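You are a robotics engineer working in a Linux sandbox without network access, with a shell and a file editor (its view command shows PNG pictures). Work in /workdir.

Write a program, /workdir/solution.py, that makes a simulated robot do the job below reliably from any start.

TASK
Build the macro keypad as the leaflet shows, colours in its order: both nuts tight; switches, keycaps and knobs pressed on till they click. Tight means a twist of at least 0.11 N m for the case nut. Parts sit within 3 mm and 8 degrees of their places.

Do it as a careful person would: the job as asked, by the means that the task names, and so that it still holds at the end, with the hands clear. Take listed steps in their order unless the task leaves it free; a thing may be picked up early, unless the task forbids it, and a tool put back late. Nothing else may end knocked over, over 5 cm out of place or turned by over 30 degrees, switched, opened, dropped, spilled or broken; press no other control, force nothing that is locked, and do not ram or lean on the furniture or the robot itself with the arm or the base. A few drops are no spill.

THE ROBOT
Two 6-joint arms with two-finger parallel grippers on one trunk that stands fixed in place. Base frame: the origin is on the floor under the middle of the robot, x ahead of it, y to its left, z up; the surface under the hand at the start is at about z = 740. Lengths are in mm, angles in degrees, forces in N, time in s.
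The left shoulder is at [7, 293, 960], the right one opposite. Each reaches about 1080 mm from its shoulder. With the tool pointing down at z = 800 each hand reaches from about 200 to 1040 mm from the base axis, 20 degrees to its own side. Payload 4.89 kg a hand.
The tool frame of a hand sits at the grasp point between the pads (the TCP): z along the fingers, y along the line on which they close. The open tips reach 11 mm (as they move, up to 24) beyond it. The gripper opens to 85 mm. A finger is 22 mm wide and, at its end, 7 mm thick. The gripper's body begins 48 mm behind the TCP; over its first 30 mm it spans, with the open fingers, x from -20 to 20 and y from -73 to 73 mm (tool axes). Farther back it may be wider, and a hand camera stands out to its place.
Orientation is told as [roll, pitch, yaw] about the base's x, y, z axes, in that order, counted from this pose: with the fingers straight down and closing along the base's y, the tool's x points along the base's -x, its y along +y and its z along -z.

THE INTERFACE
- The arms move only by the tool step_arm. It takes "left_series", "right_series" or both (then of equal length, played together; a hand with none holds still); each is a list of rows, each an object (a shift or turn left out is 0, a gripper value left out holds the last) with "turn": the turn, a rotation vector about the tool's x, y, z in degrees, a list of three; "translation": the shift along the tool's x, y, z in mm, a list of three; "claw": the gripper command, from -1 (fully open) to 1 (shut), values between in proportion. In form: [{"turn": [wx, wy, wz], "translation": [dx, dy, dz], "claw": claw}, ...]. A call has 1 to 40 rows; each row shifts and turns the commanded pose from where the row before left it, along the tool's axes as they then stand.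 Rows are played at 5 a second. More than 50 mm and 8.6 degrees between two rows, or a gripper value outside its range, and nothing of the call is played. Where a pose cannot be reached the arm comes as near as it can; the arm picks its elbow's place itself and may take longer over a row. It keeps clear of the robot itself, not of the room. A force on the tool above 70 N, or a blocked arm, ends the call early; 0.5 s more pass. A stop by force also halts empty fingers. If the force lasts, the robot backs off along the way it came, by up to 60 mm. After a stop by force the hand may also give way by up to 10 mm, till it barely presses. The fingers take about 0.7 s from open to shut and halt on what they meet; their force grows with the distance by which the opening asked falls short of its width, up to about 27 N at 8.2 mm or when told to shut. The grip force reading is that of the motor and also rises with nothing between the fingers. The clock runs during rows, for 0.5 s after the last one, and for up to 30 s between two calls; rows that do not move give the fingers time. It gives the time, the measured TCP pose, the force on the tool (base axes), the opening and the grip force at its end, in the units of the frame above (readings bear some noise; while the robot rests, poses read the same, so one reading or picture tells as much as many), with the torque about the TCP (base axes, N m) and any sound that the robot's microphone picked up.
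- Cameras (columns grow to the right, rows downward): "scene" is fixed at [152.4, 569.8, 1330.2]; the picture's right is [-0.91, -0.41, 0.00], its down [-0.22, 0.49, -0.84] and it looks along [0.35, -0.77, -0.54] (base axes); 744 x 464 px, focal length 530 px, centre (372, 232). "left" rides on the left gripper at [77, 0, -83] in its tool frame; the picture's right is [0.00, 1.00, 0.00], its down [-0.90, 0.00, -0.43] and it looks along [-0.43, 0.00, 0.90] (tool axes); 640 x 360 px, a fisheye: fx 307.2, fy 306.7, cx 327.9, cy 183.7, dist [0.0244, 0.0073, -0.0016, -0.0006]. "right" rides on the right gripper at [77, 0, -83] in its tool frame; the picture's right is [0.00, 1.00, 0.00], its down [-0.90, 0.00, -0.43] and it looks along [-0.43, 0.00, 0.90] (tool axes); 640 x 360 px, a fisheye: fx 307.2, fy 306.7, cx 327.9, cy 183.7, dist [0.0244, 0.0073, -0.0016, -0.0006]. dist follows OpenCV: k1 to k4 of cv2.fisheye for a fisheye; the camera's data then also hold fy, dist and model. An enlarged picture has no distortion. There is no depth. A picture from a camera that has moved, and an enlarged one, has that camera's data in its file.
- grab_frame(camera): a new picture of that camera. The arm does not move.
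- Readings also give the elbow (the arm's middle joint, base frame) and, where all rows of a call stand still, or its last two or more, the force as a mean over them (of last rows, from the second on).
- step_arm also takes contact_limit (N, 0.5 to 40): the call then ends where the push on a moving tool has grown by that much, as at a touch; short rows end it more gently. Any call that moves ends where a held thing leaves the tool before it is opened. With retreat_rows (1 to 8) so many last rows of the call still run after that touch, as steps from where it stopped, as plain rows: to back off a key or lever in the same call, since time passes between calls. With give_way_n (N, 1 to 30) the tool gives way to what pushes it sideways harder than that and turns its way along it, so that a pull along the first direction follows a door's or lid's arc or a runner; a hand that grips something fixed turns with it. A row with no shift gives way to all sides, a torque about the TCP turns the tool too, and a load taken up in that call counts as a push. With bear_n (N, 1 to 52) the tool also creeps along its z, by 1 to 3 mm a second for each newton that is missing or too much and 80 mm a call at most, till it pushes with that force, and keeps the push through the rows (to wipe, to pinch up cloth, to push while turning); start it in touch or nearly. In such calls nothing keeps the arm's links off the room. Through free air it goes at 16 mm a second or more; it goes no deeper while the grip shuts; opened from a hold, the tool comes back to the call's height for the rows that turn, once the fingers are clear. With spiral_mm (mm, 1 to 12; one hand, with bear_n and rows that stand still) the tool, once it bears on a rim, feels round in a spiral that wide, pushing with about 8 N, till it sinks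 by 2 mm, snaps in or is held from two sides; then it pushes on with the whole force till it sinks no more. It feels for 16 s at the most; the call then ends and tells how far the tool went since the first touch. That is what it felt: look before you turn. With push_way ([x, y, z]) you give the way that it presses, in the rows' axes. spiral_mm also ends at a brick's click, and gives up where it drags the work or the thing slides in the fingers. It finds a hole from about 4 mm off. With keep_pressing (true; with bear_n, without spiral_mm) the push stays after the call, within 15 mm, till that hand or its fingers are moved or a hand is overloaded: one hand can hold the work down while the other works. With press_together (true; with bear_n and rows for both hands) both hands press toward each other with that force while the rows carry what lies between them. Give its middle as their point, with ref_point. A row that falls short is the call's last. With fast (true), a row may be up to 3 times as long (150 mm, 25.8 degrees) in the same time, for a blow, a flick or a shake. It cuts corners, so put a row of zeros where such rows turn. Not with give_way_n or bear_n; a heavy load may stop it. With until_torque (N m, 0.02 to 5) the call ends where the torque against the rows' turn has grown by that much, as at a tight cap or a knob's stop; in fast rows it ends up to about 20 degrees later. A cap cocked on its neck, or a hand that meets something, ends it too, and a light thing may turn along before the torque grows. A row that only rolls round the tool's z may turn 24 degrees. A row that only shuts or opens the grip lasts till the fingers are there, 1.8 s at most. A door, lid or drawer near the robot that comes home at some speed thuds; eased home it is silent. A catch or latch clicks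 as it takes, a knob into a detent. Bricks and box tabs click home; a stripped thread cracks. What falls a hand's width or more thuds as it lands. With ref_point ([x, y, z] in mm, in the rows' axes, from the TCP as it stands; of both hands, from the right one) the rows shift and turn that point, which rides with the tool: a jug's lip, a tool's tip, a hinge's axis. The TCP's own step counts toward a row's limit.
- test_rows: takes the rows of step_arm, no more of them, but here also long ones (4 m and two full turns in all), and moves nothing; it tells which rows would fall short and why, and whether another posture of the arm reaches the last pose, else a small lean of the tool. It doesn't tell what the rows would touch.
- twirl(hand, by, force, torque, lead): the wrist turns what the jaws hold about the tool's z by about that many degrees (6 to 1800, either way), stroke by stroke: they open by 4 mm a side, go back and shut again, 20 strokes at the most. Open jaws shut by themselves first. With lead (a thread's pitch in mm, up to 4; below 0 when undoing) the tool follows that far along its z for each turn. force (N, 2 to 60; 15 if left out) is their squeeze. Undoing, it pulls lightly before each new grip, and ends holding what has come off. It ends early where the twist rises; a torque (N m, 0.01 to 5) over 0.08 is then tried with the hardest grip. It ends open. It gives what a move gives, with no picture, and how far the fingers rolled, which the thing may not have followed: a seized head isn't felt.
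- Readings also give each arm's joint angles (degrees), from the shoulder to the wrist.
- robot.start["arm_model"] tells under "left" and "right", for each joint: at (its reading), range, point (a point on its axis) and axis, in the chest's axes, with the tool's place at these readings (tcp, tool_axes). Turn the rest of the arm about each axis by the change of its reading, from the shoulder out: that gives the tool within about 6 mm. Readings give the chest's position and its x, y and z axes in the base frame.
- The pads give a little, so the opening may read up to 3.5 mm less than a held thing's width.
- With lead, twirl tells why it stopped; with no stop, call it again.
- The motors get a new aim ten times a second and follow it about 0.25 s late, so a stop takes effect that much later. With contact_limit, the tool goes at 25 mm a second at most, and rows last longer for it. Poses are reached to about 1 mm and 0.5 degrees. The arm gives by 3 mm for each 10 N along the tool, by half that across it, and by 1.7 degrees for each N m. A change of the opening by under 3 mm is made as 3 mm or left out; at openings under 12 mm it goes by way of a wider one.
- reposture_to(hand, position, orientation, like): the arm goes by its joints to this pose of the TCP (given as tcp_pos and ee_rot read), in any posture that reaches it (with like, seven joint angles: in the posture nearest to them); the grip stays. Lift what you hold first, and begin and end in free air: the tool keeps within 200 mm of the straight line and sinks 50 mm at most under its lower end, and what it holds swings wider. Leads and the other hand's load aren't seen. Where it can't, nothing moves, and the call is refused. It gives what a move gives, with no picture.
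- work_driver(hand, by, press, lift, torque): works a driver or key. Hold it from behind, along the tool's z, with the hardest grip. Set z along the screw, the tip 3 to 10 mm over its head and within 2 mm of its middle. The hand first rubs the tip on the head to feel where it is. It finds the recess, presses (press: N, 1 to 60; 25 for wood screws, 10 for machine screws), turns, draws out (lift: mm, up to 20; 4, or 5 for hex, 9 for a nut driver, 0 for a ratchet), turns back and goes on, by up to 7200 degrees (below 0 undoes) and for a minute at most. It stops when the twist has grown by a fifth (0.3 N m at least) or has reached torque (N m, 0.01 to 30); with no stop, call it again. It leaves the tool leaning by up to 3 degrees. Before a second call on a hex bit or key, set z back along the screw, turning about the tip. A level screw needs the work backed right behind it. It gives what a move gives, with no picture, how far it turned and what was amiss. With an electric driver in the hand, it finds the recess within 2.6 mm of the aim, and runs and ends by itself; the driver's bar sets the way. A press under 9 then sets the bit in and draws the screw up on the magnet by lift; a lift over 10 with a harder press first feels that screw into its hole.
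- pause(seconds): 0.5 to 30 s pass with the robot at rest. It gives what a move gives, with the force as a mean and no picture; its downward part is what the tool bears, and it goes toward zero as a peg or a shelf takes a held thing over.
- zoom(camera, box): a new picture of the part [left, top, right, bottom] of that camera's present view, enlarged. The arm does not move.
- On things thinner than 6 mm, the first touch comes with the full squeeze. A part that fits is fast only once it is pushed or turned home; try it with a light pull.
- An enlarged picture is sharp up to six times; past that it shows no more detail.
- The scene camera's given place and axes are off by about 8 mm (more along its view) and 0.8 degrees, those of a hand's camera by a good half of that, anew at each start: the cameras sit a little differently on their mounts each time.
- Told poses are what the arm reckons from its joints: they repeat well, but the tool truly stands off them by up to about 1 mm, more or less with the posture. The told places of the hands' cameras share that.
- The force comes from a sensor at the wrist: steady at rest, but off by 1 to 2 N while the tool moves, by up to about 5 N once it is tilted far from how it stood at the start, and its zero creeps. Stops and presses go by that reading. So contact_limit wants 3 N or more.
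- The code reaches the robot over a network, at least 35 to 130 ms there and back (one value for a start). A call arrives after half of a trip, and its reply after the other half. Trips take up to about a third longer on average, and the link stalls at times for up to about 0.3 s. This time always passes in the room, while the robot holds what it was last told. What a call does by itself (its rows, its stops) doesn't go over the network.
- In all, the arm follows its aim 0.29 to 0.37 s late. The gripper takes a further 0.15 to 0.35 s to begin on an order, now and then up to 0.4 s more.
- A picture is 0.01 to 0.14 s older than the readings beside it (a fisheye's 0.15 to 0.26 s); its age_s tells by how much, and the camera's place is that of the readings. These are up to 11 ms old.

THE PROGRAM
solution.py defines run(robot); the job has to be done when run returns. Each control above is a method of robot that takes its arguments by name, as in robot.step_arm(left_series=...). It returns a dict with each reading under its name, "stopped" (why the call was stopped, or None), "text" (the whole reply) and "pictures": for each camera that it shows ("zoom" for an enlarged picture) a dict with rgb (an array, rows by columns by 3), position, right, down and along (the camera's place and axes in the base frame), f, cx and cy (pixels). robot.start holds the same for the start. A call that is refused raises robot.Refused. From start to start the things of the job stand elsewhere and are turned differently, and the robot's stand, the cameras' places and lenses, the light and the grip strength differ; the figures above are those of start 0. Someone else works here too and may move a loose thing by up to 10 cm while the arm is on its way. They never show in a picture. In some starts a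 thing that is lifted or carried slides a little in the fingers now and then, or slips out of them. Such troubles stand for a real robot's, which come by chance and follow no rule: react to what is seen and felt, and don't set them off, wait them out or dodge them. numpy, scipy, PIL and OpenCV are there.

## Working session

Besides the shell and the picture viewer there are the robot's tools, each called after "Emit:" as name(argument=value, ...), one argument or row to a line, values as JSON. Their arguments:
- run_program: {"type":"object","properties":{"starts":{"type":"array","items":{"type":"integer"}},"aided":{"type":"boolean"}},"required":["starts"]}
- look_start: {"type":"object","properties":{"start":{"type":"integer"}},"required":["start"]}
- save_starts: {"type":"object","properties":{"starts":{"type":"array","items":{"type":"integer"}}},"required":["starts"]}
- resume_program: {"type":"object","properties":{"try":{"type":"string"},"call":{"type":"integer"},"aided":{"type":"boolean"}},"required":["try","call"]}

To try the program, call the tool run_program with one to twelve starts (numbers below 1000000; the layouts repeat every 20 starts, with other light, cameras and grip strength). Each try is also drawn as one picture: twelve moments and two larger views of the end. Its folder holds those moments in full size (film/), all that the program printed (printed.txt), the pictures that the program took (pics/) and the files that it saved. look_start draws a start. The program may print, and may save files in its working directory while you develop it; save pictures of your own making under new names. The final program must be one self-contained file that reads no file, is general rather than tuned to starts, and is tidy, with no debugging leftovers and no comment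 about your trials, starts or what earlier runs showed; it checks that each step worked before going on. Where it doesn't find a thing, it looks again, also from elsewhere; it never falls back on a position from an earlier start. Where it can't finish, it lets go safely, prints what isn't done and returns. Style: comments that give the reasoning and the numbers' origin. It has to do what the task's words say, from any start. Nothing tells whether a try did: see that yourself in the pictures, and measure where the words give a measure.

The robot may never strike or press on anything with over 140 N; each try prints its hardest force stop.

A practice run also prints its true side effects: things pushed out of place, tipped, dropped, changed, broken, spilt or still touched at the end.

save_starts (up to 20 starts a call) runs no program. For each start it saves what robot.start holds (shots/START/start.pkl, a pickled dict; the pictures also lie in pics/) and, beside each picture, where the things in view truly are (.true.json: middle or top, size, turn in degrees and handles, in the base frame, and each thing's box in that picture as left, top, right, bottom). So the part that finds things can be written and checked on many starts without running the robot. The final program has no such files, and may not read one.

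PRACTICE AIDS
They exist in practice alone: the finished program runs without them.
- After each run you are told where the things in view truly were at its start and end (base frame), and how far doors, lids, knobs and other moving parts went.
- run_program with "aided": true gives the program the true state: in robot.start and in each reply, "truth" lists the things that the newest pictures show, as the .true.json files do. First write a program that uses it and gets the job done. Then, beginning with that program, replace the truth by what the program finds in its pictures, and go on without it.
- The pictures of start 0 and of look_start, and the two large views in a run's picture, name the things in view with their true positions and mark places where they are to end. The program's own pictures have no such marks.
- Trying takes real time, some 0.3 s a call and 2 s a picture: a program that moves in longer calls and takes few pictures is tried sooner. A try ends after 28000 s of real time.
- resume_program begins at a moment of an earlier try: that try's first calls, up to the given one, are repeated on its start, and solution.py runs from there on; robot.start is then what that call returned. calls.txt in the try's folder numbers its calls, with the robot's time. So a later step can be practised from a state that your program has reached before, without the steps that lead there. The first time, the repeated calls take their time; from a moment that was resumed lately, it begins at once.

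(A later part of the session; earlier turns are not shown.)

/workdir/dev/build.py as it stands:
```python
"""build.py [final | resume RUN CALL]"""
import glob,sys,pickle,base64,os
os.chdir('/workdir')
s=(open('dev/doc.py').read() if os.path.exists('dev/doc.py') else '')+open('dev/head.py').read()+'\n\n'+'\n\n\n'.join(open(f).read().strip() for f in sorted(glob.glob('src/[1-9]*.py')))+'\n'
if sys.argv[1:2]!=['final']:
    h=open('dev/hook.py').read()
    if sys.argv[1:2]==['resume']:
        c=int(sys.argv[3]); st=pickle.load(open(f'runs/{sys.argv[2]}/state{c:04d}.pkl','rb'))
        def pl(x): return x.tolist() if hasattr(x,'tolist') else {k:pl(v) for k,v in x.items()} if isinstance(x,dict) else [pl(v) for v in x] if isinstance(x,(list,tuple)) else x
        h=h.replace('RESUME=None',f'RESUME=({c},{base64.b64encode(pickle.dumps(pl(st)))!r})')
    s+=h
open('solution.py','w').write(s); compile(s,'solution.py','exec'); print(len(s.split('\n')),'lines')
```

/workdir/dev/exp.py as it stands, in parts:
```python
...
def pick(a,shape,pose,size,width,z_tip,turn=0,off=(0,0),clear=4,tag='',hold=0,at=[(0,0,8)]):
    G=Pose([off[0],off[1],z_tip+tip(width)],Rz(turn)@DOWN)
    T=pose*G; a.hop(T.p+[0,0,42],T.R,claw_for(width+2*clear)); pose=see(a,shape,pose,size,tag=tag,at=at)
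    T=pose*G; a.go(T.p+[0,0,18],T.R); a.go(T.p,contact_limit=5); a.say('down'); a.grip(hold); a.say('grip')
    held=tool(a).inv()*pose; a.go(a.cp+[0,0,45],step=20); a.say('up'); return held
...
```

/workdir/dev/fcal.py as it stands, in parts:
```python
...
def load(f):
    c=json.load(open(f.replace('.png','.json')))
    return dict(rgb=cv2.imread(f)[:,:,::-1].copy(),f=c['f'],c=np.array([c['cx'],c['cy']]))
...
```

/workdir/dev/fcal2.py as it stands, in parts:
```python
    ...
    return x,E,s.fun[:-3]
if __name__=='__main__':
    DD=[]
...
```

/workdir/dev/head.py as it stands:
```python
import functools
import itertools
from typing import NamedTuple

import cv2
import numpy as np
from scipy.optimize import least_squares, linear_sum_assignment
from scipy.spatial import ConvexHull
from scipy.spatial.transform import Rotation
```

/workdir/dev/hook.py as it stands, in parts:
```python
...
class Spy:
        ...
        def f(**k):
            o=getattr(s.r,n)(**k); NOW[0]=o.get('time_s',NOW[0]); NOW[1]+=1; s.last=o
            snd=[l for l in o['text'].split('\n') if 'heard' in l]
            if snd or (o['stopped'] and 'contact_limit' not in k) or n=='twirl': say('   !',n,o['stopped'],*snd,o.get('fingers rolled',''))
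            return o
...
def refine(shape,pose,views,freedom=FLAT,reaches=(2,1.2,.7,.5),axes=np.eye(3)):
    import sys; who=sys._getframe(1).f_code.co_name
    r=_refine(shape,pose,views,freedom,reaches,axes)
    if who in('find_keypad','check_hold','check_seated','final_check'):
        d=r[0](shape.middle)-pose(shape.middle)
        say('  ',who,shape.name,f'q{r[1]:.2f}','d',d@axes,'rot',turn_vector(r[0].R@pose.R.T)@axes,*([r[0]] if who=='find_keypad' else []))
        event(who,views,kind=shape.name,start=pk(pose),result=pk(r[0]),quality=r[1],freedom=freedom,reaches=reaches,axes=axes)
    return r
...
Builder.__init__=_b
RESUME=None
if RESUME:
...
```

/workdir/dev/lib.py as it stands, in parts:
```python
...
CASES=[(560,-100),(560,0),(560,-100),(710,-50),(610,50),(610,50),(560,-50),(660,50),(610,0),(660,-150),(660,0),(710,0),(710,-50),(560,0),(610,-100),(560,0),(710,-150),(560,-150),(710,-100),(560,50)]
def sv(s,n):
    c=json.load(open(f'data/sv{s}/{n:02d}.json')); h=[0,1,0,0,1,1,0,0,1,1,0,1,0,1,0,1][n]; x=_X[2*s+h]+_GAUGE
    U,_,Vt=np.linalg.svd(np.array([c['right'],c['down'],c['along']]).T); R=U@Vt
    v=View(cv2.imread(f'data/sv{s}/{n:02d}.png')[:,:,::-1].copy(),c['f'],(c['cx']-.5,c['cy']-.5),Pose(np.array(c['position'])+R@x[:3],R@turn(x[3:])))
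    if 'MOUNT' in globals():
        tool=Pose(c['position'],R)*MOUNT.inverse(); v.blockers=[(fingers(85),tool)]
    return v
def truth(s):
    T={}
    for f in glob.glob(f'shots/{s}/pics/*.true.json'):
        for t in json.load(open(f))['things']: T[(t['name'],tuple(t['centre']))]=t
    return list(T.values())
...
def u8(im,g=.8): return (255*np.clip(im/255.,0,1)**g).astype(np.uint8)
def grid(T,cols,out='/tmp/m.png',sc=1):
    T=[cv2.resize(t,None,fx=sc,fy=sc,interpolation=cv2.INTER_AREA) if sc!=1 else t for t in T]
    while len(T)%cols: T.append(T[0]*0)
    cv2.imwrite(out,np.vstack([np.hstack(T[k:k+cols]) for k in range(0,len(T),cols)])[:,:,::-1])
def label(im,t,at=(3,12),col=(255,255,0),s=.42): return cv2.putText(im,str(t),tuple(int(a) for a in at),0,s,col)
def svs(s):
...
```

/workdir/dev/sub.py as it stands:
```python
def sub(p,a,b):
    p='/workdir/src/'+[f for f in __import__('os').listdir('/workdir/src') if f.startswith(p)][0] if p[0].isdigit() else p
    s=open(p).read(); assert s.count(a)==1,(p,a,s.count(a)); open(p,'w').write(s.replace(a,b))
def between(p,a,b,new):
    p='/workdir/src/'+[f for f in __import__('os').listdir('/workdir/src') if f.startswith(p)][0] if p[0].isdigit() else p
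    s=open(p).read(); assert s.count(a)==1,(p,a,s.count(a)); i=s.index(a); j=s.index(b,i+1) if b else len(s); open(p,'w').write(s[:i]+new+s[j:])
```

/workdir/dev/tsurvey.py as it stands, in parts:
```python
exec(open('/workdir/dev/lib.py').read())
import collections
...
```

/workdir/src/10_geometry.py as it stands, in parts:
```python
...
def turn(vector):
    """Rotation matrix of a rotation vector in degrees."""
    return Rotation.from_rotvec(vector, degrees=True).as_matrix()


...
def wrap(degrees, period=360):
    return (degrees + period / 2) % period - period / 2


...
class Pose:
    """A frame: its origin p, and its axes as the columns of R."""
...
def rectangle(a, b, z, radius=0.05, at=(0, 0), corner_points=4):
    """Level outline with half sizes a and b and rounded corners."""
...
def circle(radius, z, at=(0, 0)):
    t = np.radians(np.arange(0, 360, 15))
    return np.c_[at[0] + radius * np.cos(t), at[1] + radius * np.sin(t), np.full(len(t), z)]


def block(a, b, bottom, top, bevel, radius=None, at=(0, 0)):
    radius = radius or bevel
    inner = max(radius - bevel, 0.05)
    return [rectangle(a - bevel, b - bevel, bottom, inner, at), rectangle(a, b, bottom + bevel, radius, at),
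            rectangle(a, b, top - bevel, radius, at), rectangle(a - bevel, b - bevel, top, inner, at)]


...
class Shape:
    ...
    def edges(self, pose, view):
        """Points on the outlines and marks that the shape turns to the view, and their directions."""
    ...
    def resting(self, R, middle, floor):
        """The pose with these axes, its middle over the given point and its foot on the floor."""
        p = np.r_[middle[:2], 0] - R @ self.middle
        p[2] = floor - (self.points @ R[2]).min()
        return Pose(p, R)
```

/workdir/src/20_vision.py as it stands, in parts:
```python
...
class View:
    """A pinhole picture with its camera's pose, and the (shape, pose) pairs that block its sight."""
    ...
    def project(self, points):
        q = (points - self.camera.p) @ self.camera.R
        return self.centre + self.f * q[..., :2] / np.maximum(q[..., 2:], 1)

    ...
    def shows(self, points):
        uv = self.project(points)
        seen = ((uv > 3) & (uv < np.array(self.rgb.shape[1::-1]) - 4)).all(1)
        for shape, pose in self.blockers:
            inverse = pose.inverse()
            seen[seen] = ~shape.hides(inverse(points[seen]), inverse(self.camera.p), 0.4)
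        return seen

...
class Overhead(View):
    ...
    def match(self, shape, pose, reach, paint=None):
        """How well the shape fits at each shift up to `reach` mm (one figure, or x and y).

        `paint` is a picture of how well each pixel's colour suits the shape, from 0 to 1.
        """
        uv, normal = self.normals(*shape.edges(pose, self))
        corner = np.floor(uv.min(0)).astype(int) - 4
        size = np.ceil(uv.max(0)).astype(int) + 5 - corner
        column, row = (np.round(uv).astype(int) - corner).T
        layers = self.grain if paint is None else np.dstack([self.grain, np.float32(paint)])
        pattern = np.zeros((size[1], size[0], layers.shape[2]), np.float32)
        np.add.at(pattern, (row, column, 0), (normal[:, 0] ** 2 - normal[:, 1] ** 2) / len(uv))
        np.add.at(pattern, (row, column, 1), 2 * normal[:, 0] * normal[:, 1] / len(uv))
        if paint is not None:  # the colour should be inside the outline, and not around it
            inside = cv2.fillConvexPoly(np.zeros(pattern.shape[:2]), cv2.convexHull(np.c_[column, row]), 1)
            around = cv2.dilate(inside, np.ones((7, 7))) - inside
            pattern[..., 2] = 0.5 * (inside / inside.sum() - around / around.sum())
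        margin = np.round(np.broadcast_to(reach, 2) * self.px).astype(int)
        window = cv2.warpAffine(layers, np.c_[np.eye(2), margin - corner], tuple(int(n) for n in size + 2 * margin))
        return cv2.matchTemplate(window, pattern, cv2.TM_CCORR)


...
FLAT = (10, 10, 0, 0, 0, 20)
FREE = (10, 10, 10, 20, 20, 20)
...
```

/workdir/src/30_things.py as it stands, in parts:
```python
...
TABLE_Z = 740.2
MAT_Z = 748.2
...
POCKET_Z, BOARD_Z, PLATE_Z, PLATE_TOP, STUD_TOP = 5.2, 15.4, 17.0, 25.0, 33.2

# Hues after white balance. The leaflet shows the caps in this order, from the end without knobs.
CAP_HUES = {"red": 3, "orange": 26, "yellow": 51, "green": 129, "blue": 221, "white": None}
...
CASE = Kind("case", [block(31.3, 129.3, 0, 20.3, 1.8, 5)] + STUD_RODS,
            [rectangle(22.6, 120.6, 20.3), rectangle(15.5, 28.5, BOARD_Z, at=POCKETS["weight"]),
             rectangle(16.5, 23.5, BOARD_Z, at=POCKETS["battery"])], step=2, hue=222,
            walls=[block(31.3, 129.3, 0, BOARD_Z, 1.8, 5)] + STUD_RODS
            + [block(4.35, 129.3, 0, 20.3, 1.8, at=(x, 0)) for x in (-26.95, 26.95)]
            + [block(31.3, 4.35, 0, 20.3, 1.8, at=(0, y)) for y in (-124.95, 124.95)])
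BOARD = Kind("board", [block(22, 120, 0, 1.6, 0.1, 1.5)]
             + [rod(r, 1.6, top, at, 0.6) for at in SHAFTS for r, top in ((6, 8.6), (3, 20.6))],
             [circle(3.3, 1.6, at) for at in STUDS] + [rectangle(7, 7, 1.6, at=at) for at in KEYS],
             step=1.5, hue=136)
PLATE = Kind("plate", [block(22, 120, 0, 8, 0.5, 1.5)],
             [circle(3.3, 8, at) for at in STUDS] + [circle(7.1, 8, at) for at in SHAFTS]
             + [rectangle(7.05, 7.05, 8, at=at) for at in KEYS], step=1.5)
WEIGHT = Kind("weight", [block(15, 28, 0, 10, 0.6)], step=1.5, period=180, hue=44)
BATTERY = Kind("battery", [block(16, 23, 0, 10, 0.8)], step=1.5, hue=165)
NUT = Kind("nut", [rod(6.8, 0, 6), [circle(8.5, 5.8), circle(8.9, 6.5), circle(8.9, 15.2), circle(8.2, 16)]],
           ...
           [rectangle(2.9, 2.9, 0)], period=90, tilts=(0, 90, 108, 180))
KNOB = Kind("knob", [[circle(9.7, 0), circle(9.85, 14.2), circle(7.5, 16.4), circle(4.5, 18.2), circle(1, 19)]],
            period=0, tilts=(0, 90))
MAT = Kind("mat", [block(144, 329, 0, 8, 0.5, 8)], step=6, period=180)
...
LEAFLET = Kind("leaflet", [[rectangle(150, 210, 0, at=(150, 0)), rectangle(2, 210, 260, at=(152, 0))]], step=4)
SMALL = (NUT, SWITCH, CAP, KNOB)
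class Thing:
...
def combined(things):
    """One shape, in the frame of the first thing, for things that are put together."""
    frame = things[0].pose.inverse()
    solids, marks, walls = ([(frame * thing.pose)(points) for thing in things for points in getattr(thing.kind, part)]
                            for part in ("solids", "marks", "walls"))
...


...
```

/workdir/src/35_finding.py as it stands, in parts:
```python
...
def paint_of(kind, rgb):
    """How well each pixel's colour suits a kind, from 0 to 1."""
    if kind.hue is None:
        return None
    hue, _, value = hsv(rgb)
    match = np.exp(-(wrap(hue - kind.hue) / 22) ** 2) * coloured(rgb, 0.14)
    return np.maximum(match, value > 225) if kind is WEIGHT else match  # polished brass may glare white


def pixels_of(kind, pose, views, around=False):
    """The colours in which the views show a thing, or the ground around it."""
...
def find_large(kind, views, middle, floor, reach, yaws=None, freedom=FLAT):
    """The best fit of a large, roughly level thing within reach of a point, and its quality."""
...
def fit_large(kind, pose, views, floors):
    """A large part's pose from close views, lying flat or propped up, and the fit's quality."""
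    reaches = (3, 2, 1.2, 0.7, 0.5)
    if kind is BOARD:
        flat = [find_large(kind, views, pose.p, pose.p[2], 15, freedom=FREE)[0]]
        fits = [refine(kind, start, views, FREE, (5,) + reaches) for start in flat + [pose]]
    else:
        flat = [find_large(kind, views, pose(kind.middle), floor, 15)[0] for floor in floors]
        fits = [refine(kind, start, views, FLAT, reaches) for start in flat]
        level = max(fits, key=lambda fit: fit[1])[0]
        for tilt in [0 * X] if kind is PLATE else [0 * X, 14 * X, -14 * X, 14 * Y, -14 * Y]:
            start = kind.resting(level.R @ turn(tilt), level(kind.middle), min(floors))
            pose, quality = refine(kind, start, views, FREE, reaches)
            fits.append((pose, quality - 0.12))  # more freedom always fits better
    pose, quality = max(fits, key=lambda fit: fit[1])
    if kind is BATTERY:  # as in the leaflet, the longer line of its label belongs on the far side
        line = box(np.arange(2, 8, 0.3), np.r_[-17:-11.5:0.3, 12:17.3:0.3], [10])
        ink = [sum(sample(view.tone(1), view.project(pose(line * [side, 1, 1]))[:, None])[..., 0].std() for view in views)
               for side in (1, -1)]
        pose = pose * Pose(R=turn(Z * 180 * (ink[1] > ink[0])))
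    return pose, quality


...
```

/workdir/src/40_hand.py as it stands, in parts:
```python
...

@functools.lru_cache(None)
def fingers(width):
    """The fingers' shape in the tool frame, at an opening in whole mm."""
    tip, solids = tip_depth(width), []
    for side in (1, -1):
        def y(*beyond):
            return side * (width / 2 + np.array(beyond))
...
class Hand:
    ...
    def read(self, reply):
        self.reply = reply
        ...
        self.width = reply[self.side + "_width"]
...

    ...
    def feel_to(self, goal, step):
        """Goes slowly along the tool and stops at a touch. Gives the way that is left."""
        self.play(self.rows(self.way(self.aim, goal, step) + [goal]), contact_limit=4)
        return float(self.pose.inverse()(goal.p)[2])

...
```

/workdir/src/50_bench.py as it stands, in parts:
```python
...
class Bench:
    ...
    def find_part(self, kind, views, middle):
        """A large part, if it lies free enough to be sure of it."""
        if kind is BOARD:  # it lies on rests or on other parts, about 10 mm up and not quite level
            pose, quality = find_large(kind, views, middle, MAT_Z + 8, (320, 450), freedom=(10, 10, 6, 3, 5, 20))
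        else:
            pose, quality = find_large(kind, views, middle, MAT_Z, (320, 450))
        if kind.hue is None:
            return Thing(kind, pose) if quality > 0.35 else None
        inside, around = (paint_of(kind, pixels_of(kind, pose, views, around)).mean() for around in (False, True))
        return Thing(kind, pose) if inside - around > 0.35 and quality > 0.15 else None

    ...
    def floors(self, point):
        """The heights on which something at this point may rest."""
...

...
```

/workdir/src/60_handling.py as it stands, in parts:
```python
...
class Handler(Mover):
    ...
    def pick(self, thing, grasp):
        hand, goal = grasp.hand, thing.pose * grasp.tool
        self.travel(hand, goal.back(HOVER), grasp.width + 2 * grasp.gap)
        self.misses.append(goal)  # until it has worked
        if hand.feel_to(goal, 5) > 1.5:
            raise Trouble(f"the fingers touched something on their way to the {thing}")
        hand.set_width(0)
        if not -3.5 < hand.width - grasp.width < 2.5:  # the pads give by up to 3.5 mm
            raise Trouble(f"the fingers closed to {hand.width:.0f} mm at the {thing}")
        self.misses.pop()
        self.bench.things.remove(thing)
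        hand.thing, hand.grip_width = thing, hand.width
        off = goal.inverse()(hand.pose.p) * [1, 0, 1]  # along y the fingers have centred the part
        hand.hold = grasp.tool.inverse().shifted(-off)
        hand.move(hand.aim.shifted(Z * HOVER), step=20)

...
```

Emit:
run_program(
  starts=[3,9],
)

```text
start 3: the program ran to its end; ended at 605 s after 342 calls; force stops 0; side effects: none; picture: runs/020_start3/film.png
truly, at the start (base frame, mm): brass weight middle [785.0, -10.0, 753.0], turned 176.0 degrees; battery pack middle [870.0, 227.0, 753.0], turned -111.0 degrees; circuit board middle [801.0, -47.0, 769.0], turned -90.0 degrees; switch plate middle [879.0, -47.0, 752.0], turned -90.0 degrees; case nut middle [874.0, -201.0, 756.0], turned -33.0 degrees; case nut middle [880.0, -363.0, 756.0], turned -99.0 degrees; keypad switch middle [711.0, 267.0, 757.0], turned 130.0 degrees; keypad switch middle [681.0, 117.0, 757.0], turned -10.0 degrees; keypad switch middle [715.0, 117.0, 757.0], turned 141.0 degrees; keypad switch middle [625.0, 244.0, 757.0], turned -26.0 degrees; keypad switch middle [585.0, 124.0, 749.0], turned 51.0 degrees; keypad switch middle [625.0, 175.0, 757.0], turned 151.0 degrees; red blank keycap middle [619.0, -109.0, 754.0], turned -23.0 degrees; orange blank keycap middle [466.0, -267.0, 746.0], turned -131.0 degrees; yellow blank keycap middle [651.0, -175.0, 754.0], turned 130.0 degrees; green blank keycap middle [625.0, -343.0, 754.0], turned -127.0 degrees
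truly, at the end (base frame, mm): brass weight middle [708.0, -2.0, 758.0], turned -90.0 degrees; battery pack middle [870.0, 227.0, 753.0], turned -111.0 degrees; circuit board middle [493.0, -32.0, 751.0], turned -90.0 degrees; switch plate middle [879.0, -47.0, 752.0], turned -90.0 degrees; case nut middle [874.0, -201.0, 756.0], turned -33.0 degrees; case nut middle [880.0, -363.0, 756.0], turned -99.0 degrees; keypad switch middle [711.0, 267.0, 757.0], turned 130.0 degrees; keypad switch middle [681.0, 117.0, 757.0], turned -10.0 degrees; keypad switch middle [715.0, 117.0, 757.0], turned 141.0 degrees; keypad switch middle [625.0, 244.0, 757.0], turned -26.0 degrees; keypad switch middle [585.0, 124.0, 749.0], turned 51.0 degrees; keypad switch middle [625.0, 175.0, 757.0], turned 151.0 degrees; red blank keycap middle [619.0, -109.0, 754.0], turned -23.0 degrees; orange blank keycap middle [466.0, -267.0, 746.0], turned -131.0 degrees; yellow blank keycap middle [651.0, -175.0, 754.0], turned 130.0 degrees; green blank keycap middle [625.0, -343.0, 754.0], turned -127.0 degrees
weight, attempt 1: the weight isn't home
weight, attempt 2: the fingers touched something on their way to the board
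weight, attempt 3: the fingers closed to 0 mm at the board
weight, attempt 4: the fingers closed to 0 mm at the board
weight, attempt 5: the fingers closed to 0 mm at the board
weight, attempt 6: the fingers closed to 0 mm at the board
Stopped because the fingers closed to 0 mm at the board. Not built in: weight, battery, board, plate, nut, nut, switch, switch, switch, switch, switch, switch, red cap, orange cap, yellow cap, green cap, blue cap, white cap, knob, knob.
built 0 sim 604.9

start 9: the program ran to its end; ended at 342 s after 187 calls; force stops 0; side effects: none; picture: runs/020_start9/film.png
truly, at the start (base frame, mm): brass weight middle [735.0, -119.0, 753.0], turned 113.0 degrees; battery pack middle [846.0, 101.0, 753.0], turned 71.0 degrees; circuit board middle [793.0, 15.0, 769.0], turned 77.0 degrees; switch plate middle [829.0, -147.0, 752.0], turned -90.0 degrees; case nut middle [753.0, -318.0, 756.0], turned 4.0 degrees; case nut middle [821.0, -447.0, 756.0], turned -46.0 degrees; keypad switch middle [480.0, -32.0, 749.0], turned -9.0 degrees; keypad switch middle [615.0, 180.0, 757.0], turned 2.0 degrees; keypad switch middle [576.0, 174.0, 757.0], turned -128.0 degrees; keypad switch middle [554.0, 62.0, 749.0], turned 175.0 degrees; keypad switch middle [685.0, 176.0, 757.0], turned -41.0 degrees; keypad switch middle [577.0, -58.0, 757.0], turned -73.0 degrees; red blank keycap middle [648.0, -392.0, 754.0], turned -22.0 degrees; orange blank keycap middle [559.0, -206.0, 750.0], turned 92.0 degrees; yellow blank keycap middle [572.0, -445.0, 754.0], turned 143.0 degrees; green blank keycap middle [540.0, -357.0, 746.0], turned 176.0 degrees
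truly, at the end (base frame, mm): brass weight middle [658.0, -101.0, 758.0], turned 90.0 degrees; battery pack middle [846.0, 101.0, 753.0], turned 71.0 degrees; circuit board middle [488.0, 124.0, 751.0], turned 90.0 degrees; switch plate middle [829.0, -147.0, 752.0], turned -90.0 degrees; case nut middle [753.0, -318.0, 756.0], turned 4.0 degrees; case nut middle [821.0, -447.0, 756.0], turned -46.0 degrees; keypad switch middle [480.0, -32.0, 749.0], turned -9.0 degrees; keypad switch middle [615.0, 180.0, 757.0], turned 2.0 degrees; keypad switch middle [576.0, 174.0, 757.0], turned -128.0 degrees; keypad switch middle [554.0, 62.0, 749.0], turned 175.0 degrees; keypad switch middle [685.0, 176.0, 757.0], turned -41.0 degrees; keypad switch middle [577.0, -58.0, 757.0], turned -73.0 degrees; red blank keycap middle [648.0, -392.0, 754.0], turned -22.0 degrees; orange blank keycap middle [559.0, -206.0, 750.0], turned 92.0 degrees; yellow blank keycap middle [572.0, -445.0, 754.0], turned 143.0 degrees; green blank keycap middle [540.0, -357.0, 746.0], turned 176.0 degrees
weight, attempt 1: the fingers touched something on their way to the weight
weight, attempt 2: the weight isn't home
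weight, attempt 3: no weight is to be seen
weight, attempt 4: no weight is to be seen
weight, attempt 5: no weight is to be seen
weight, attempt 6: no weight is to be seen
Stopped because no weight is to be seen. Not built in: weight, battery, board, plate, nut, nut, switch, switch, switch, switch, switch, switch, red cap, orange cap, yellow cap, green cap, blue cap, white cap, knob, knob.
built 0 sim 341.6
```

```bash
cd /workdir; cut -c1-170 runs/020_start3/log.txt | sed -n 10,36p; cut -c1-170 runs/020_start9/log.txt | head -32
cat > dev/ev.py <<'E'
exec(open('/workdir/dev/lib.py').read())
KINDS={k.name:k for k in (WEIGHT,BATTERY,BOARD,PLATE,CASE,LEAFLET)+SMALL}
def events(run): 
    E=pickle.load(open(f'runs/{run}/events.pkl','rb'))
    for e in E: e['run']=run
    return E
def thing(t): return Thing(KINDS[t[0]],Pose(*t[2]),t[1])
def bench(e):
    B=Bench(); B.keypad.pose=Pose(*e['keypad']); B.built=[thing(t) for t in e['built']]; B.things=[thing(t) for t in e['things']]
    if B.built: B.keypad.kind=combined([Thing(CASE,Pose())]+B.built)
    if e['mat']: B.mat=Pose(*e['mat']); B.leaflet=Pose(*e['leaflet'])
    return B
def views(e,B=None):
    V=[]
    for m in e['views']:
        rgb=cv2.imread(f"runs/{e['run']}/pics/{m['id']:03d}_zoom.png")[:,:,::-1]
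        bl=[(fingers(round(m['width'])) if n=='fingers' else KINDS.get(n) or (B or bench(e)).keypad.kind,Pose(*p)) for n,p in m['blockers']]
        v=View(np.float32(rgb/m['white']),m['f'],m['centre'],Pose(*m['camera']),bl); v.tool=Pose(*m['tool']); V.append(v)
    return V
def shape_of(e): return KINDS.get(e['kind']) or bench(e).keypad.kind
def overlay(v,sh,pose,size=400,text='',start=None):
    im=u8(v.rgb,.7); k=size/640; im=cv2.resize(im,(size,size),interpolation=cv2.INTER_AREA)
    for p,col in ((start,(255,0,255)),(pose,(0,255,255))):
        if p is None: continue
        P=sh.edges(p,v)[0]
        for u in (v.project(P[v.shows(P)])+.5)*k-.5: cv2.circle(im,tuple(np.round(u).astype(int)),0,col,-1)
    return label(im,text)
def show(E,size=400,cols=4,start=False):
    T=[]
    for e in E:
        for v in views(e): T.append(overlay(v,shape_of(e),Pose(*e['result']),size,f"{e['run'][4:]} c{e['views'][0]['id']} {e['tag']} {e['quality']:.2f}",Pose(*e['start']) if start and 'start' in e else None))
    grid(T,cols)
if __name__=='__main__' and sys.argv[0].endswith('ev.py'):
    E=[]
    for a in sys.argv[2:]:
        run,ids=a.split(':'); run=run.replace('_','_start') if 'start' not in run else run; lo=[list(map(int,x.split('-'))) for x in ids.split(',')]
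        E+=[e for e in events(run) if 'result' in e and any(r[0]<=e['views'][-1]['id']<=r[-1] for r in lo)]
    sz=int(sys.argv[1]); show(E,sz,max(1,1600//sz))
E
```

```text
    75 c46    feel left 1.2 F [-0.4  0.8  0.9] off [ 0.17 -0.17] 
    92 c67 survey [707.6 -46.4 748.2] y0.1 t0.0 {'boa': 1, 'pla': 1, 'bat': 1, 'wei': 1, 'kno': 2, 'nut': 2, 'ora': 1, 'yel': 1, 'swi': 6, 'gre': 1, 'red': 1, 'blu': 1, '
   124 c72    fit weight [785.2 -10.1 748.2] y86.4 t0.0 q0.65 d [ 0.54 -1.34 -0.  ]
   124 c72   pick weight left [785.2 -10.1 773.7] y-93.6 t0.0 w 56 gap 2 risk 6.4
   128 c74    feel left 0.1 F [ 0.7  0.5 -0.1] off [ 0.61 -0.08] 
   131 c76    picked w 55.9
   135 c78    find_keypad case q0.71 d [ 0.63 -0.41 -0.  ] rot [-0.   -0.   -0.06] [708.2 -46.8 748.2] y0.0 t0.0
   135 c79    check_hold weight q0.88 d [-0.54  0.15  0.47] rot [-0.09  0.26  0.09]
   140 c82    feel left -0.2 F [ 0.6  0.4 -1.2] off [ 0.46 -0.13] 
   143 c85    find_keypad case q0.64 d [ 0.2  -0.08  0.  ] rot [ 0.   -0.    0.01] [708.4 -46.9 748.2] y0.0 t0.0
   143 c85    check_seated weight q0.00 d [0. 0. 0.] rot [0. 0. 0.]
   143 c85 TROUBLE the weight isn't home
   158 c105 survey [707.3 -46.2 748.2] y0.1 t0.0 {'boa': 1, 'pla': 1, 'bat': 1, 'nut': 2, 'kno': 2, 'ora': 1, 'yel': 1, 'swi': 6, 'red': 1, 'gre': 1, 'blu': 1, 'whi': 1}
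   158 c105 TAKE weight
   187 c112    fit board [552.5 -52.8 743.5] y0.2 t4.8 q0.49 d [  0.81   2.3  -11.33]
   187 c112   pick board right [555.5 -99.3 778.2] y0.2 t4.8 w 6 gap 4 risk 4.3
   193 c114    feel left 5.8 F [-0.3  0.7 -1.7] off [ 0.3  -0.24] stop
   193 c114 TROUBLE the fingers touched something on their way to the board
   209 c134 survey [707.  -47.6 748.2] y0.0 t0.0 {'boa': 1, 'pla': 1, 'bat': 1, 'kno': 2, 'nut': 2, 'ora': 1, 'yel': 1, 'swi': 6, 'gre': 1, 'red': 1, 'blu': 1, 'whi': 1}
   209 c134 TAKE weight
   240 c141    fit board [551.7 -61.6 745.9] y-179.0 t6.7 q0.39 d [  2.32 -16.03  -9.21]
   240 c141   pick board right [554.9 -17.  783.1] y1.0 t6.7 w 6 gap 4 risk 4.3
   246 c143    feel left -0.7 F [-0.4  0.1 -0.8] off [0.14 0.37] 
   248 c144 TROUBLE the fingers closed to 0 mm at the board
   263 c164 survey [707.9 -47.6 748.2] y-0.0 t0.0 {'boa': 1, 'pla': 1, 'bat': 1, 'kno': 2, 'nut': 2, 'swi': 6, 'yel': 1, 'gre': 1, 'blu': 1, 'whi': 1, 'ora': 1}
   263 c164 TAKE weight
   292 c171    fit board [553.5 -48.5 740.7] y-0.2 t2.5 q0.67 d [  0.25   7.68 -13.21]
    10 c9 calibrate left 0.92 [ 0.42 -0.73 -0.08] [1.08 1.03 0.89]
    15 c14 calibrate right 0.94 [1.74 0.23 4.3 ] [1.1  1.01 0.89]
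    26 c32 survey [ 658.  -147.3  748.2] y0.0 t0.0 {'boa': 1, 'pla': 1, 'bat': 1, 'wei': 1, 'nut': 2, 'kno': 2, 'red': 1, 'whi': 1, 'blu': 1, 'swi': 6, 'yel': 1, 'gre': 1
    26 c32 TAKE weight
    60 c37    fit weight [ 735.3 -118.7  748.2] y23.0 t0.0 q0.63 d [-0.4   0.66 -0.  ]
    60 c37   pick weight right [ 735.3 -118.7  773.7] y23.0 t0.0 w 56 gap 4 risk 3.0
    64 c39    feel left 2.1 F [-0.4 -0.1  1. ] off [0.41 0.11] stop
    64 c39 TROUBLE the fingers touched something on their way to the weight
    80 c59 survey [ 658.6 -147.5  748.2] y0.0 t0.0 {'boa': 1, 'pla': 1, 'bat': 1, 'wei': 1, 'nut': 2, 'kno': 2, 'red': 1, 'whi': 1, 'blu': 1, 'swi': 6, 'ora': 1, 'yel': 1
    80 c59 TAKE weight
   110 c64    fit weight [ 735.1 -118.6  748.2] y23.2 t0.0 q0.65 d [-0.63  0.76 -0.  ]
   110 c64   pick weight right [ 735.1 -118.6  773.7] y23.2 t0.0 w 56 gap 4 risk 18.0
   114 c66    feel left -0.1 F [ 0.1 -0.4  0.7] off [-0.22  0.25] 
   118 c68    picked w 56.0
   120 c70    find_keypad case q0.71 d [-0.72  0.89 -0.  ] rot [-0.    0.   -0.11] [ 657.9 -146.7  748.2] y-0.1 t0.0
   120 c71    check_hold weight q0.88 d [-0.68  0.01  0.97] rot [-0.1 -0.2  0. ]
   124 c74    feel left 0.1 F [-0.2 -0.6 -0.6] off [ 0.13 -0.22] 
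   128 c77    find_keypad case q0.70 d [ 0.24 -0.05  0.  ] rot [ 0.   -0.    0.03] [ 658.1 -146.7  748.2] y-0.1 t0.0
   128 c77    check_seated weight q0.00 d [0. 0. 0.] rot [0. 0. 0.]
   128 c77 TROUBLE the weight isn't home
   143 c96 survey [ 658.1 -146.5  748.2] y0.1 t0.0 {'boa': 1, 'pla': 1, 'bat': 1, 'nut': 2, 'kno': 2, 'red': 1, 'yel': 1, 'whi': 1, 'blu': 1, 'swi': 6, 'gre': 1, 'ora': 1
   143 c96 TAKE weight
   172 c103    fit board [793.   16.1 757.4] y167.0 t0.3 q0.62 d [-0.19 -0.51  0.18]
   172 c103   pick board left [803.5  60.8 793. ] y-13.0 t0.3 w 6 gap 4 risk 4.2
   178 c105    feel left -0.2 F [ 0.5 -0.6  0.1] off [0.03 0.13] 
   181 c107    picked w 5.6
   181 c107   set down board [488.4 124.3 740.4] y-180.0 t0.0 tool [488.4 170.3 775.7] y0.0 t0.0
   187 c110    feel left -0.2 F [0.3 0.2 0.2] off [ 0.28 -0.26] 
   203 c131 survey [ 658.6 -146.1  748.2] y0.0 t0.0 {'boa': 1, 'pla': 1, 'bat': 1, 'nut': 2, 'kno': 2, 'red': 1, 'whi': 1, 'swi': 6, 'blu': 1, 'yel': 1, 'gre': 1, 'ora': 
   203 c131 TROUBLE no weight is to be seen
   237 c149 survey [ 658.1 -146.4  748.2] y0.2 t0.0 {'pla': 1, 'bat': 1, 'nut': 2, 'kno': 2, 'red': 1, 'yel': 1, 'blu': 1, 'whi': 1, 'swi': 6, 'ora': 1, 'gre': 1}
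   237 c149 TAKE weight
```

```bash
cd /workdir; export OMP_NUM_THREADS=1 OPENBLAS_NUM_THREADS=1; python - <<'E'
exec(open('dev/sub.py').read())
sub('30','walls=[block(31.3, 129.3, 0, BOARD_Z, 1.8, 5)]','walls=[block(31.3, 129.3, 0, BOARD_Z - 0.7, 1.8, 5)]')
sub('30','[block(15, 28, 0, 10, 0.6)], step','[block(15, 28, 0, 10, 0.6)], [rectangle(14.7, 27.7, 9.8)], step')
sub('30','[block(16, 23, 0, 10, 0.8)], step','[block(16, 23, 0, 10, 0.8)], [rectangle(15.6, 22.6, 9.7)], step')
sub('40','contact_limit=4)','contact_limit=5)')
sub('60','''        if hand.feel_to(goal, 5) > 1.5:
''','''        if all(hand.feel_to(goal, 5) > 1.5 for _ in range(2)):  # a true touch stops it twice
''')
between('35','    if kind is BOARD:\n        flat =','    pose, quality = max(fits','''    flat = [find_large(kind, views, pose(kind.middle), floor, 15)[0] for floor in floors]
    fits = [refine(kind, start, views, FLAT, reaches) for start in flat]
    level = max(fits, key=lambda fit: fit[1])[0]
    starts = [level, pose]
    if kind is BOARD:
        starts += [find_large(kind, views, pose.p, z, 15, freedom=FREE)[0] for z in BOARD_HEIGHTS[1:]]
    elif kind is not PLATE:
        starts += [kind.resting(level.R @ turn(14 * axis), level(kind.middle), min(floors)) for axis in (X, -X, Y, -Y)]
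    for start in starts:
        pose, quality = refine(kind, start, views, FREE, (5,) + reaches)
        fits.append((pose, quality - 0.12))  # more freedom always fits better
''')
sub('30','# Hues after','''BOARD_HEIGHTS = (TABLE_Z + 1, MAT_Z + 3, MAT_Z + 10, MAT_Z + 16)  # it may lie on rests or on other parts

# Hues after''')
between('50','        if kind is BOARD:  # it lies','        if kind.hue is None','''        loose = (10, 10, 6, 3, 5, 20) if kind is BOARD else FLAT  # the board may be propped up
        pose, quality = find_large(kind, views, middle, MAT_Z + 5 * (kind is BOARD), (320, 450), freedom=loose)
        heights = BOARD_HEIGHTS if kind is BOARD else self.floors(pose.p)
        pose, quality = max((find_large(kind, views, pose.p, z, 15, freedom=loose) for z in heights), key=lambda fit: fit[1])
''')
E
cat > /tmp/t4.py <<'E'
exec(open('/workdir/dev/ev.py').read())
for run in ('020_start3','020_start9'):
    for e in events(run):
        t0=time.time()
        if e['tag']=='fit_large': print(e['kind'],fit_large(KINDS[e['kind']],Pose(*e['start']),views(e),e['floors']),round(time.time()-t0,1))
        if e['tag']=='check_seated': print('seated',refine(KINDS[e['kind']],Pose(*e['start']),views(e),e['freedom'],e['reaches']),Pose(*e['start']))
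        if e['tag']=='survey' and e['views'][-1]['id'] in (32,67,131,149,134):
            B=bench(e); B.mat=B.mat or Pose([e['middle'][0]+34,e['middle'][1],740.2]); t=B.find_part(BOARD,views(e),e['middle']); print('survey',t and t.pose,round(time.time()-t0,1))
E
python /tmp/t4.py
```

```text
[ WARN:0@0.260] global loadsave.cpp:275 findDecoder imread_('runs/020_start3/pics/017_zoom.png'): can't open/read file: check file path/integrity
Traceback (most recent call last):
  File "/tmp/t4.py", line 8, in <module>
    B=bench(e); B.mat=B.mat or Pose([e['middle'][0]+34,e['middle'][1],740.2]); t=B.find_part(BOARD,views(e),e['middle']); print('survey',t and t.pose,round(time.time()-t0,1))
                                                                                                   ~~~~~^^^
  File "<string>", line 16, in views
TypeError: 'NoneType' object is not subscriptable
```

```bash
cd /workdir; ls runs/020_start3/pics | head -20; ls runs/020_start3/pics | wc -l; du -sh runs/020_start3; grep -c zoom runs/020_start3/calls.txt; ls runs/020_start3/pics | tail -3
```

```text
000_left.json
000_left.png
000_right.json
000_right.png
000_scene.json
000_scene.png
002_zoom.json
002_zoom.png
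004_zoom.json
004_zoom.png
008_zoom.json
008_zoom.png
010_zoom.json
010_zoom.png
014_zoom.json
014_zoom.png
016_zoom.json
016_zoom.png
019_zoom.json
019_zoom.png
340
91M	runs/020_start3
167
368_zoom.png
369_zoom.json
369_zoom.png
```

```bash
cd /workdir; export OMP_NUM_THREADS=1 OPENBLAS_NUM_THREADS=1; python - <<'E'
exec(open('dev/sub.py').read())
sub('dev/ev.py','''def views(e,B=None):''','''@functools.lru_cache(None)
def picmap(run):
    ids=[int(l.split()[0]) for l in open(f'runs/{run}/calls.txt') if l.split()[-1]=='zoom']
    fs=sorted(glob.glob(f'runs/{run}/pics/*_zoom.png'),key=lambda f:int(f.split('/')[-1].split('_')[0]))
    return dict(zip(ids[::-1],fs[::-1]))
def views(e,B=None):''')
sub('dev/ev.py','''f"runs/{e['run']}/pics/{m['id']:03d}_zoom.png"''',"picmap(e['run'])[m['id']]")
E
python /tmp/t4.py
```

```text
survey [800.4 -46.7 758.7] y-0.1 t1.6 3.8
board ([800.8 -46.4 758.1] y0.1 t0.7, 0.5543446928846747) 2.3
survey [552.3 -48.1 740.5] y-0.3 t0.4 3.3
weight ([785.4  -9.9 748.2] y86.0 t0.0, 0.6495978775231726) 0.3
seated ([707.8  -2.1 753.8] y-179.9 t0.3, 0.9085354596815597) [708.4  -1.9 753.4] y-180.0 t0.0
board ([553.7 -47.4 740.2] y-0.1 t0.0, 0.6659454451159262) 2.2
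survey [552.6 -49.2 741.7] y-0.1 t0.7 3.6
board ([553.6 -48.5 740.2] y-0.1 t0.0, 0.5830492092161772) 2.2
board ([553.5 -49.2 740.2] y-0.2 t0.0, 0.6233823116215168) 2.2
board ([493.2 -47.2 740.2] y-0.3 t0.0, 0.6021826415587649) 2.2
board ([493.6 -47.6 740.2] y-0.4 t0.0, 0.6135207960411686) 2.2
board ([568.5 -31.4 741.3] y-0.6 t3.2, 0.5832778048962333) 2.2
board ([493.2 -31.8 740.2] y-0.0 t0.0, 0.6220584157546175) 2.2
board ([493.3 -32.  740.3] y-0.1 t2.1, 0.5877438623938586) 2.2
survey [792.5  15.4 758.5] y167.3 t1.3 3.8
weight ([ 735.3 -118.7  748.2] y23.2 t0.0, 0.7009170992563778) 0.3
weight ([ 735.1 -118.6  748.2] y23.2 t0.0, 0.7228299300917725) 0.3
seated ([ 657.8 -101.3  753. ] y-0.0 t0.4, 0.0) [ 658.2 -101.7  753.4] y-0.1 t0.0
board ([793.   16.1 757.4] y167.0 t0.3, 0.49875391253459267) 2.2
survey [488.3 123.9 740.9] y180.0 t1.0 3.2
survey None 3.5
```

```bash
cd /workdir; export OMP_NUM_THREADS=1 OPENBLAS_NUM_THREADS=1; sed -i 's/BOARD_Z - 0.7/BOARD_Z - 2.5/' src/30_things.py; cat > /tmp/t5.py <<'E'
exec(open('/workdir/dev/ev.py').read())
e=[e for e in events('020_start9') if e['tag']=='survey' and e['views'][-1]['id']==149][0]
V=views(e); loose=(10, 10, 6, 3, 5, 20)
p,q=find_large(BOARD,V,e['middle'],753,(320,450),freedom=loose); print(p,q)
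for z in BOARD_HEIGHTS:
    r=find_large(BOARD,V,p.p,z,15,freedom=loose); print(r,[paint_of(BOARD, pixels_of(BOARD, r[0], V, around)).mean() for around in (False, True)])
grid([overlay(v,BOARD,p,400) for v in V],4)
E
python /tmp/t5.py
```

```text
[ 829.6 -146.2  753. ] y0.2 t1.5 0.5412214395420291
([ 831.3 -149.6  745.7] y0.0 t2.0, 0.31598010835931173) [np.float32(2.6768882e-08), np.float32(2.5105812e-10)]
([ 829.6 -146.1  753. ] y0.2 t1.5, 0.5418977076436573) [np.float32(2.996626e-08), np.float32(2.375553e-10)]
([ 829.3 -144.9  755.1] y0.3 t1.4, 0.432676300111188) [np.float32(2.9498787e-08), np.float32(2.2844107e-10)]
([ 827.6 -140.1  763.8] y0.7 t2.6, 0.29028546541091893) [np.float32(2.3730442e-08), np.float32(1.518786e-08)]
```

View /tmp/m.png

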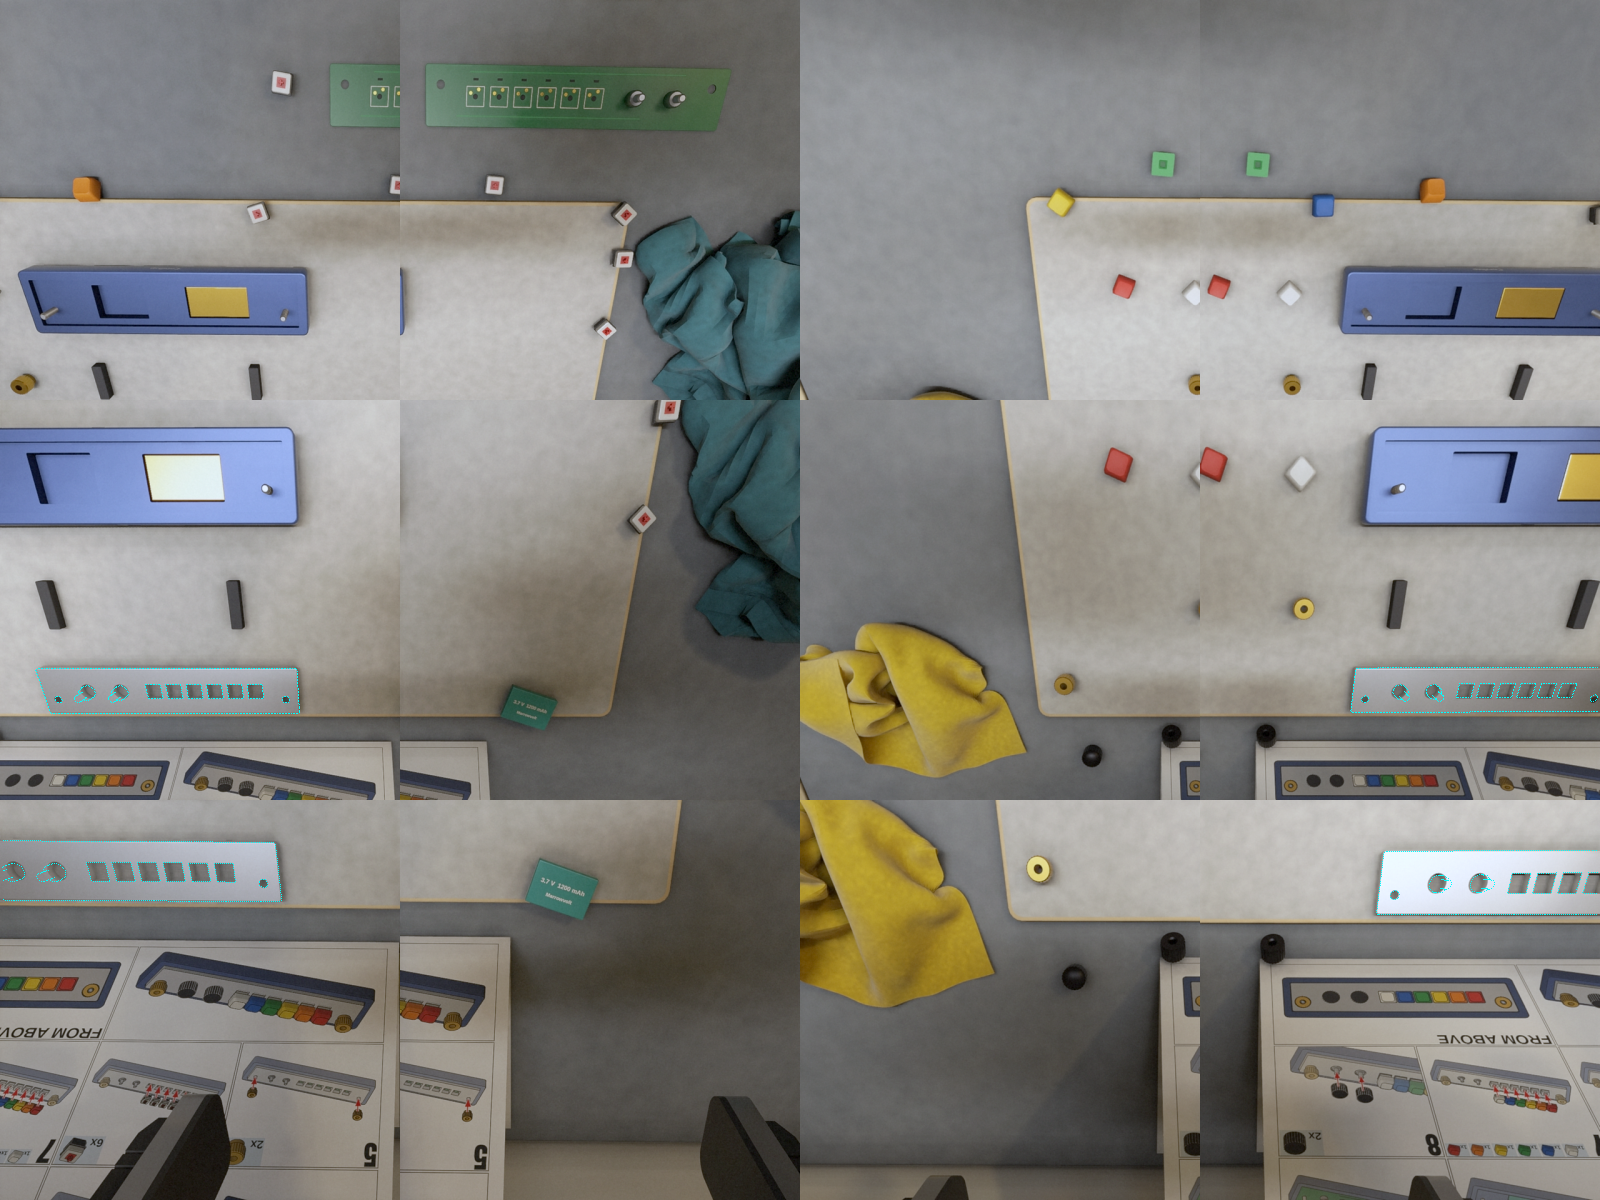

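```bash
cd /workdir; export OMP_NUM_THREADS=1 OPENBLAS_NUM_THREADS=1; python - <<'E'
exec(open('dev/sub.py').read())
sub('20','pattern[..., 2] = 0.5 * (inside / inside.sum() - around / around.sum())','pattern[..., 2] = inside / inside.sum() - around / around.sum()')
sub('30','''(1, 19)]],
            period=0''','''(1, 19)]],
            [circle(3.3, 0)], period=0''')
E
cat > dev/tsurvey.py <<'E'
exec(open('/workdir/dev/lib.py').read())
import collections
for s in map(int,sys.argv[1:]):
    V=svs(s); c=np.array(CASES[s],float); B=Bench(); t0=time.time()
    B.read(V,np.r_[c+[20,0],0]); T=truth(s); out=[]
    for k,n in ((BOARD,'circuit'),(PLATE,'switch plate'),(WEIGHT,'brass'),(BATTERY,'battery')):
        tr=[t for t in T if t['name'].startswith(n)]; f=[t for t in B.things if t.kind is k]
        out.append(k.name[:2]+':'+('-' if not f else '?' if not tr else f"{np.linalg.norm(f[0].middle-tr[0]['centre']):.0f}/{wrap(f[0].pose.yaw-90-tr[0]['yaw'],180 if k.radius<100 else 360):.0f}"))
    C=collections.Counter(str(t) for t in B.things if t.kind in SMALL)
    exp=dict(nut=2,switch=6,knob=2,**{k+' cap':1 for k in CAP_HUES})
    print(s,round(time.time()-t0),(B.keypad.pose.p[:2]-c).round(),round(B.keypad.pose.yaw),*out,{k:C[k] for k in exp if C[k]!=exp[k]},flush=True)
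E
python /tmp/t5.py | head -1; (python dev/tsurvey.py 0 1 2 3 4 5 6 7 8 9 > /tmp/a.txt &  python dev/tsurvey.py 10 11 12 13 14 15 16 17 18 19 > /tmp/b.txt; wait); cat /tmp/a.txt /tmp/b.txt; python dev/build.py
```

```text
[488.2 125.4 745.7] y179.3 t3.1 0.553696364793867
0 21 [-2.  3.] 0 bo:1/-0 pl:1/-0 we:0/-0 ba:1/0 {}
1 20 [-2.  3.] 0 bo:1/-0 pl:1/-0 we:1/1 ba:0/0 {}
2 21 [-2.  3.] 0 bo:1/-0 pl:1/0 we:1/0 ba:1/0 {}
3 22 [-1.  4.] 0 bo:1/-0 pl:2/-0 we:1/1 ba:2/-0 {}
4 19 [-2.  3.] 0 bo:8/0 pl:1/-0 we:1/-1 ba:1/-0 {}
5 20 [-1.  4.] 0 bo:1/0 pl:1/0 we:1/-1 ba:5/2 {}
6 20 [-1.  4.] 0 bo:1/0 pl:1/-0 we:1/-0 ba:- {}
7 20 [-2.  4.] 0 bo:1/-0 pl:1/-0 we:1/-0 ba:1/0 {}
8 20 [-2.  3.] 0 bo:3/-0 pl:- we:0/0 ba:1/0 {}
9 19 [-3.  4.] 0 bo:2/0 pl:2/-0 we:1/1 ba:2/1 {}
10 20 [-3.  3.] 0 bo:3/0 pl:1/-1 we:2/1 ba:2/-1 {}
11 21 [-2.  2.] 0 bo:4/-0 pl:1/0 we:1/0 ba:1/-0 {}
12 20 [-0.  4.] 0 bo:1/0 pl:2/0 we:2/0 ba:2/0 {}
13 20 [-1.  3.] 0 bo:2/0 pl:1/-0 we:1/-0 ba:5/-0 {}
14 19 [-1.  3.] 0 bo:1/-0 pl:1/-1 we:2/1 ba:1/0 {}
15 20 [-2.  3.] 0 bo:1/-0 pl:1/-0 we:1/0 ba:0/0 {}
16 19 [-1.  3.] 0 bo:0/0 pl:1/-0 we:- ba:- {'nut': 1}
17 19 [-0.  3.] 0 bo:2/-0 pl:2/0 we:- ba:2/0 {}
18 20 [-3.  2.] 0 bo:2/1 pl:1/0 we:2/0 ba:2/1 {}
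19 19 [-2.  3.] 0 bo:1/0 pl:1/-0 we:- ba:2/0 {}
1682 lines
```

```bash
cd /workdir; sed -i 's/^RESUME=None/ATTEMPTS=3\nRESUME=None/' dev/hook.py; python dev/build.py
```

```text
1683 lines
```

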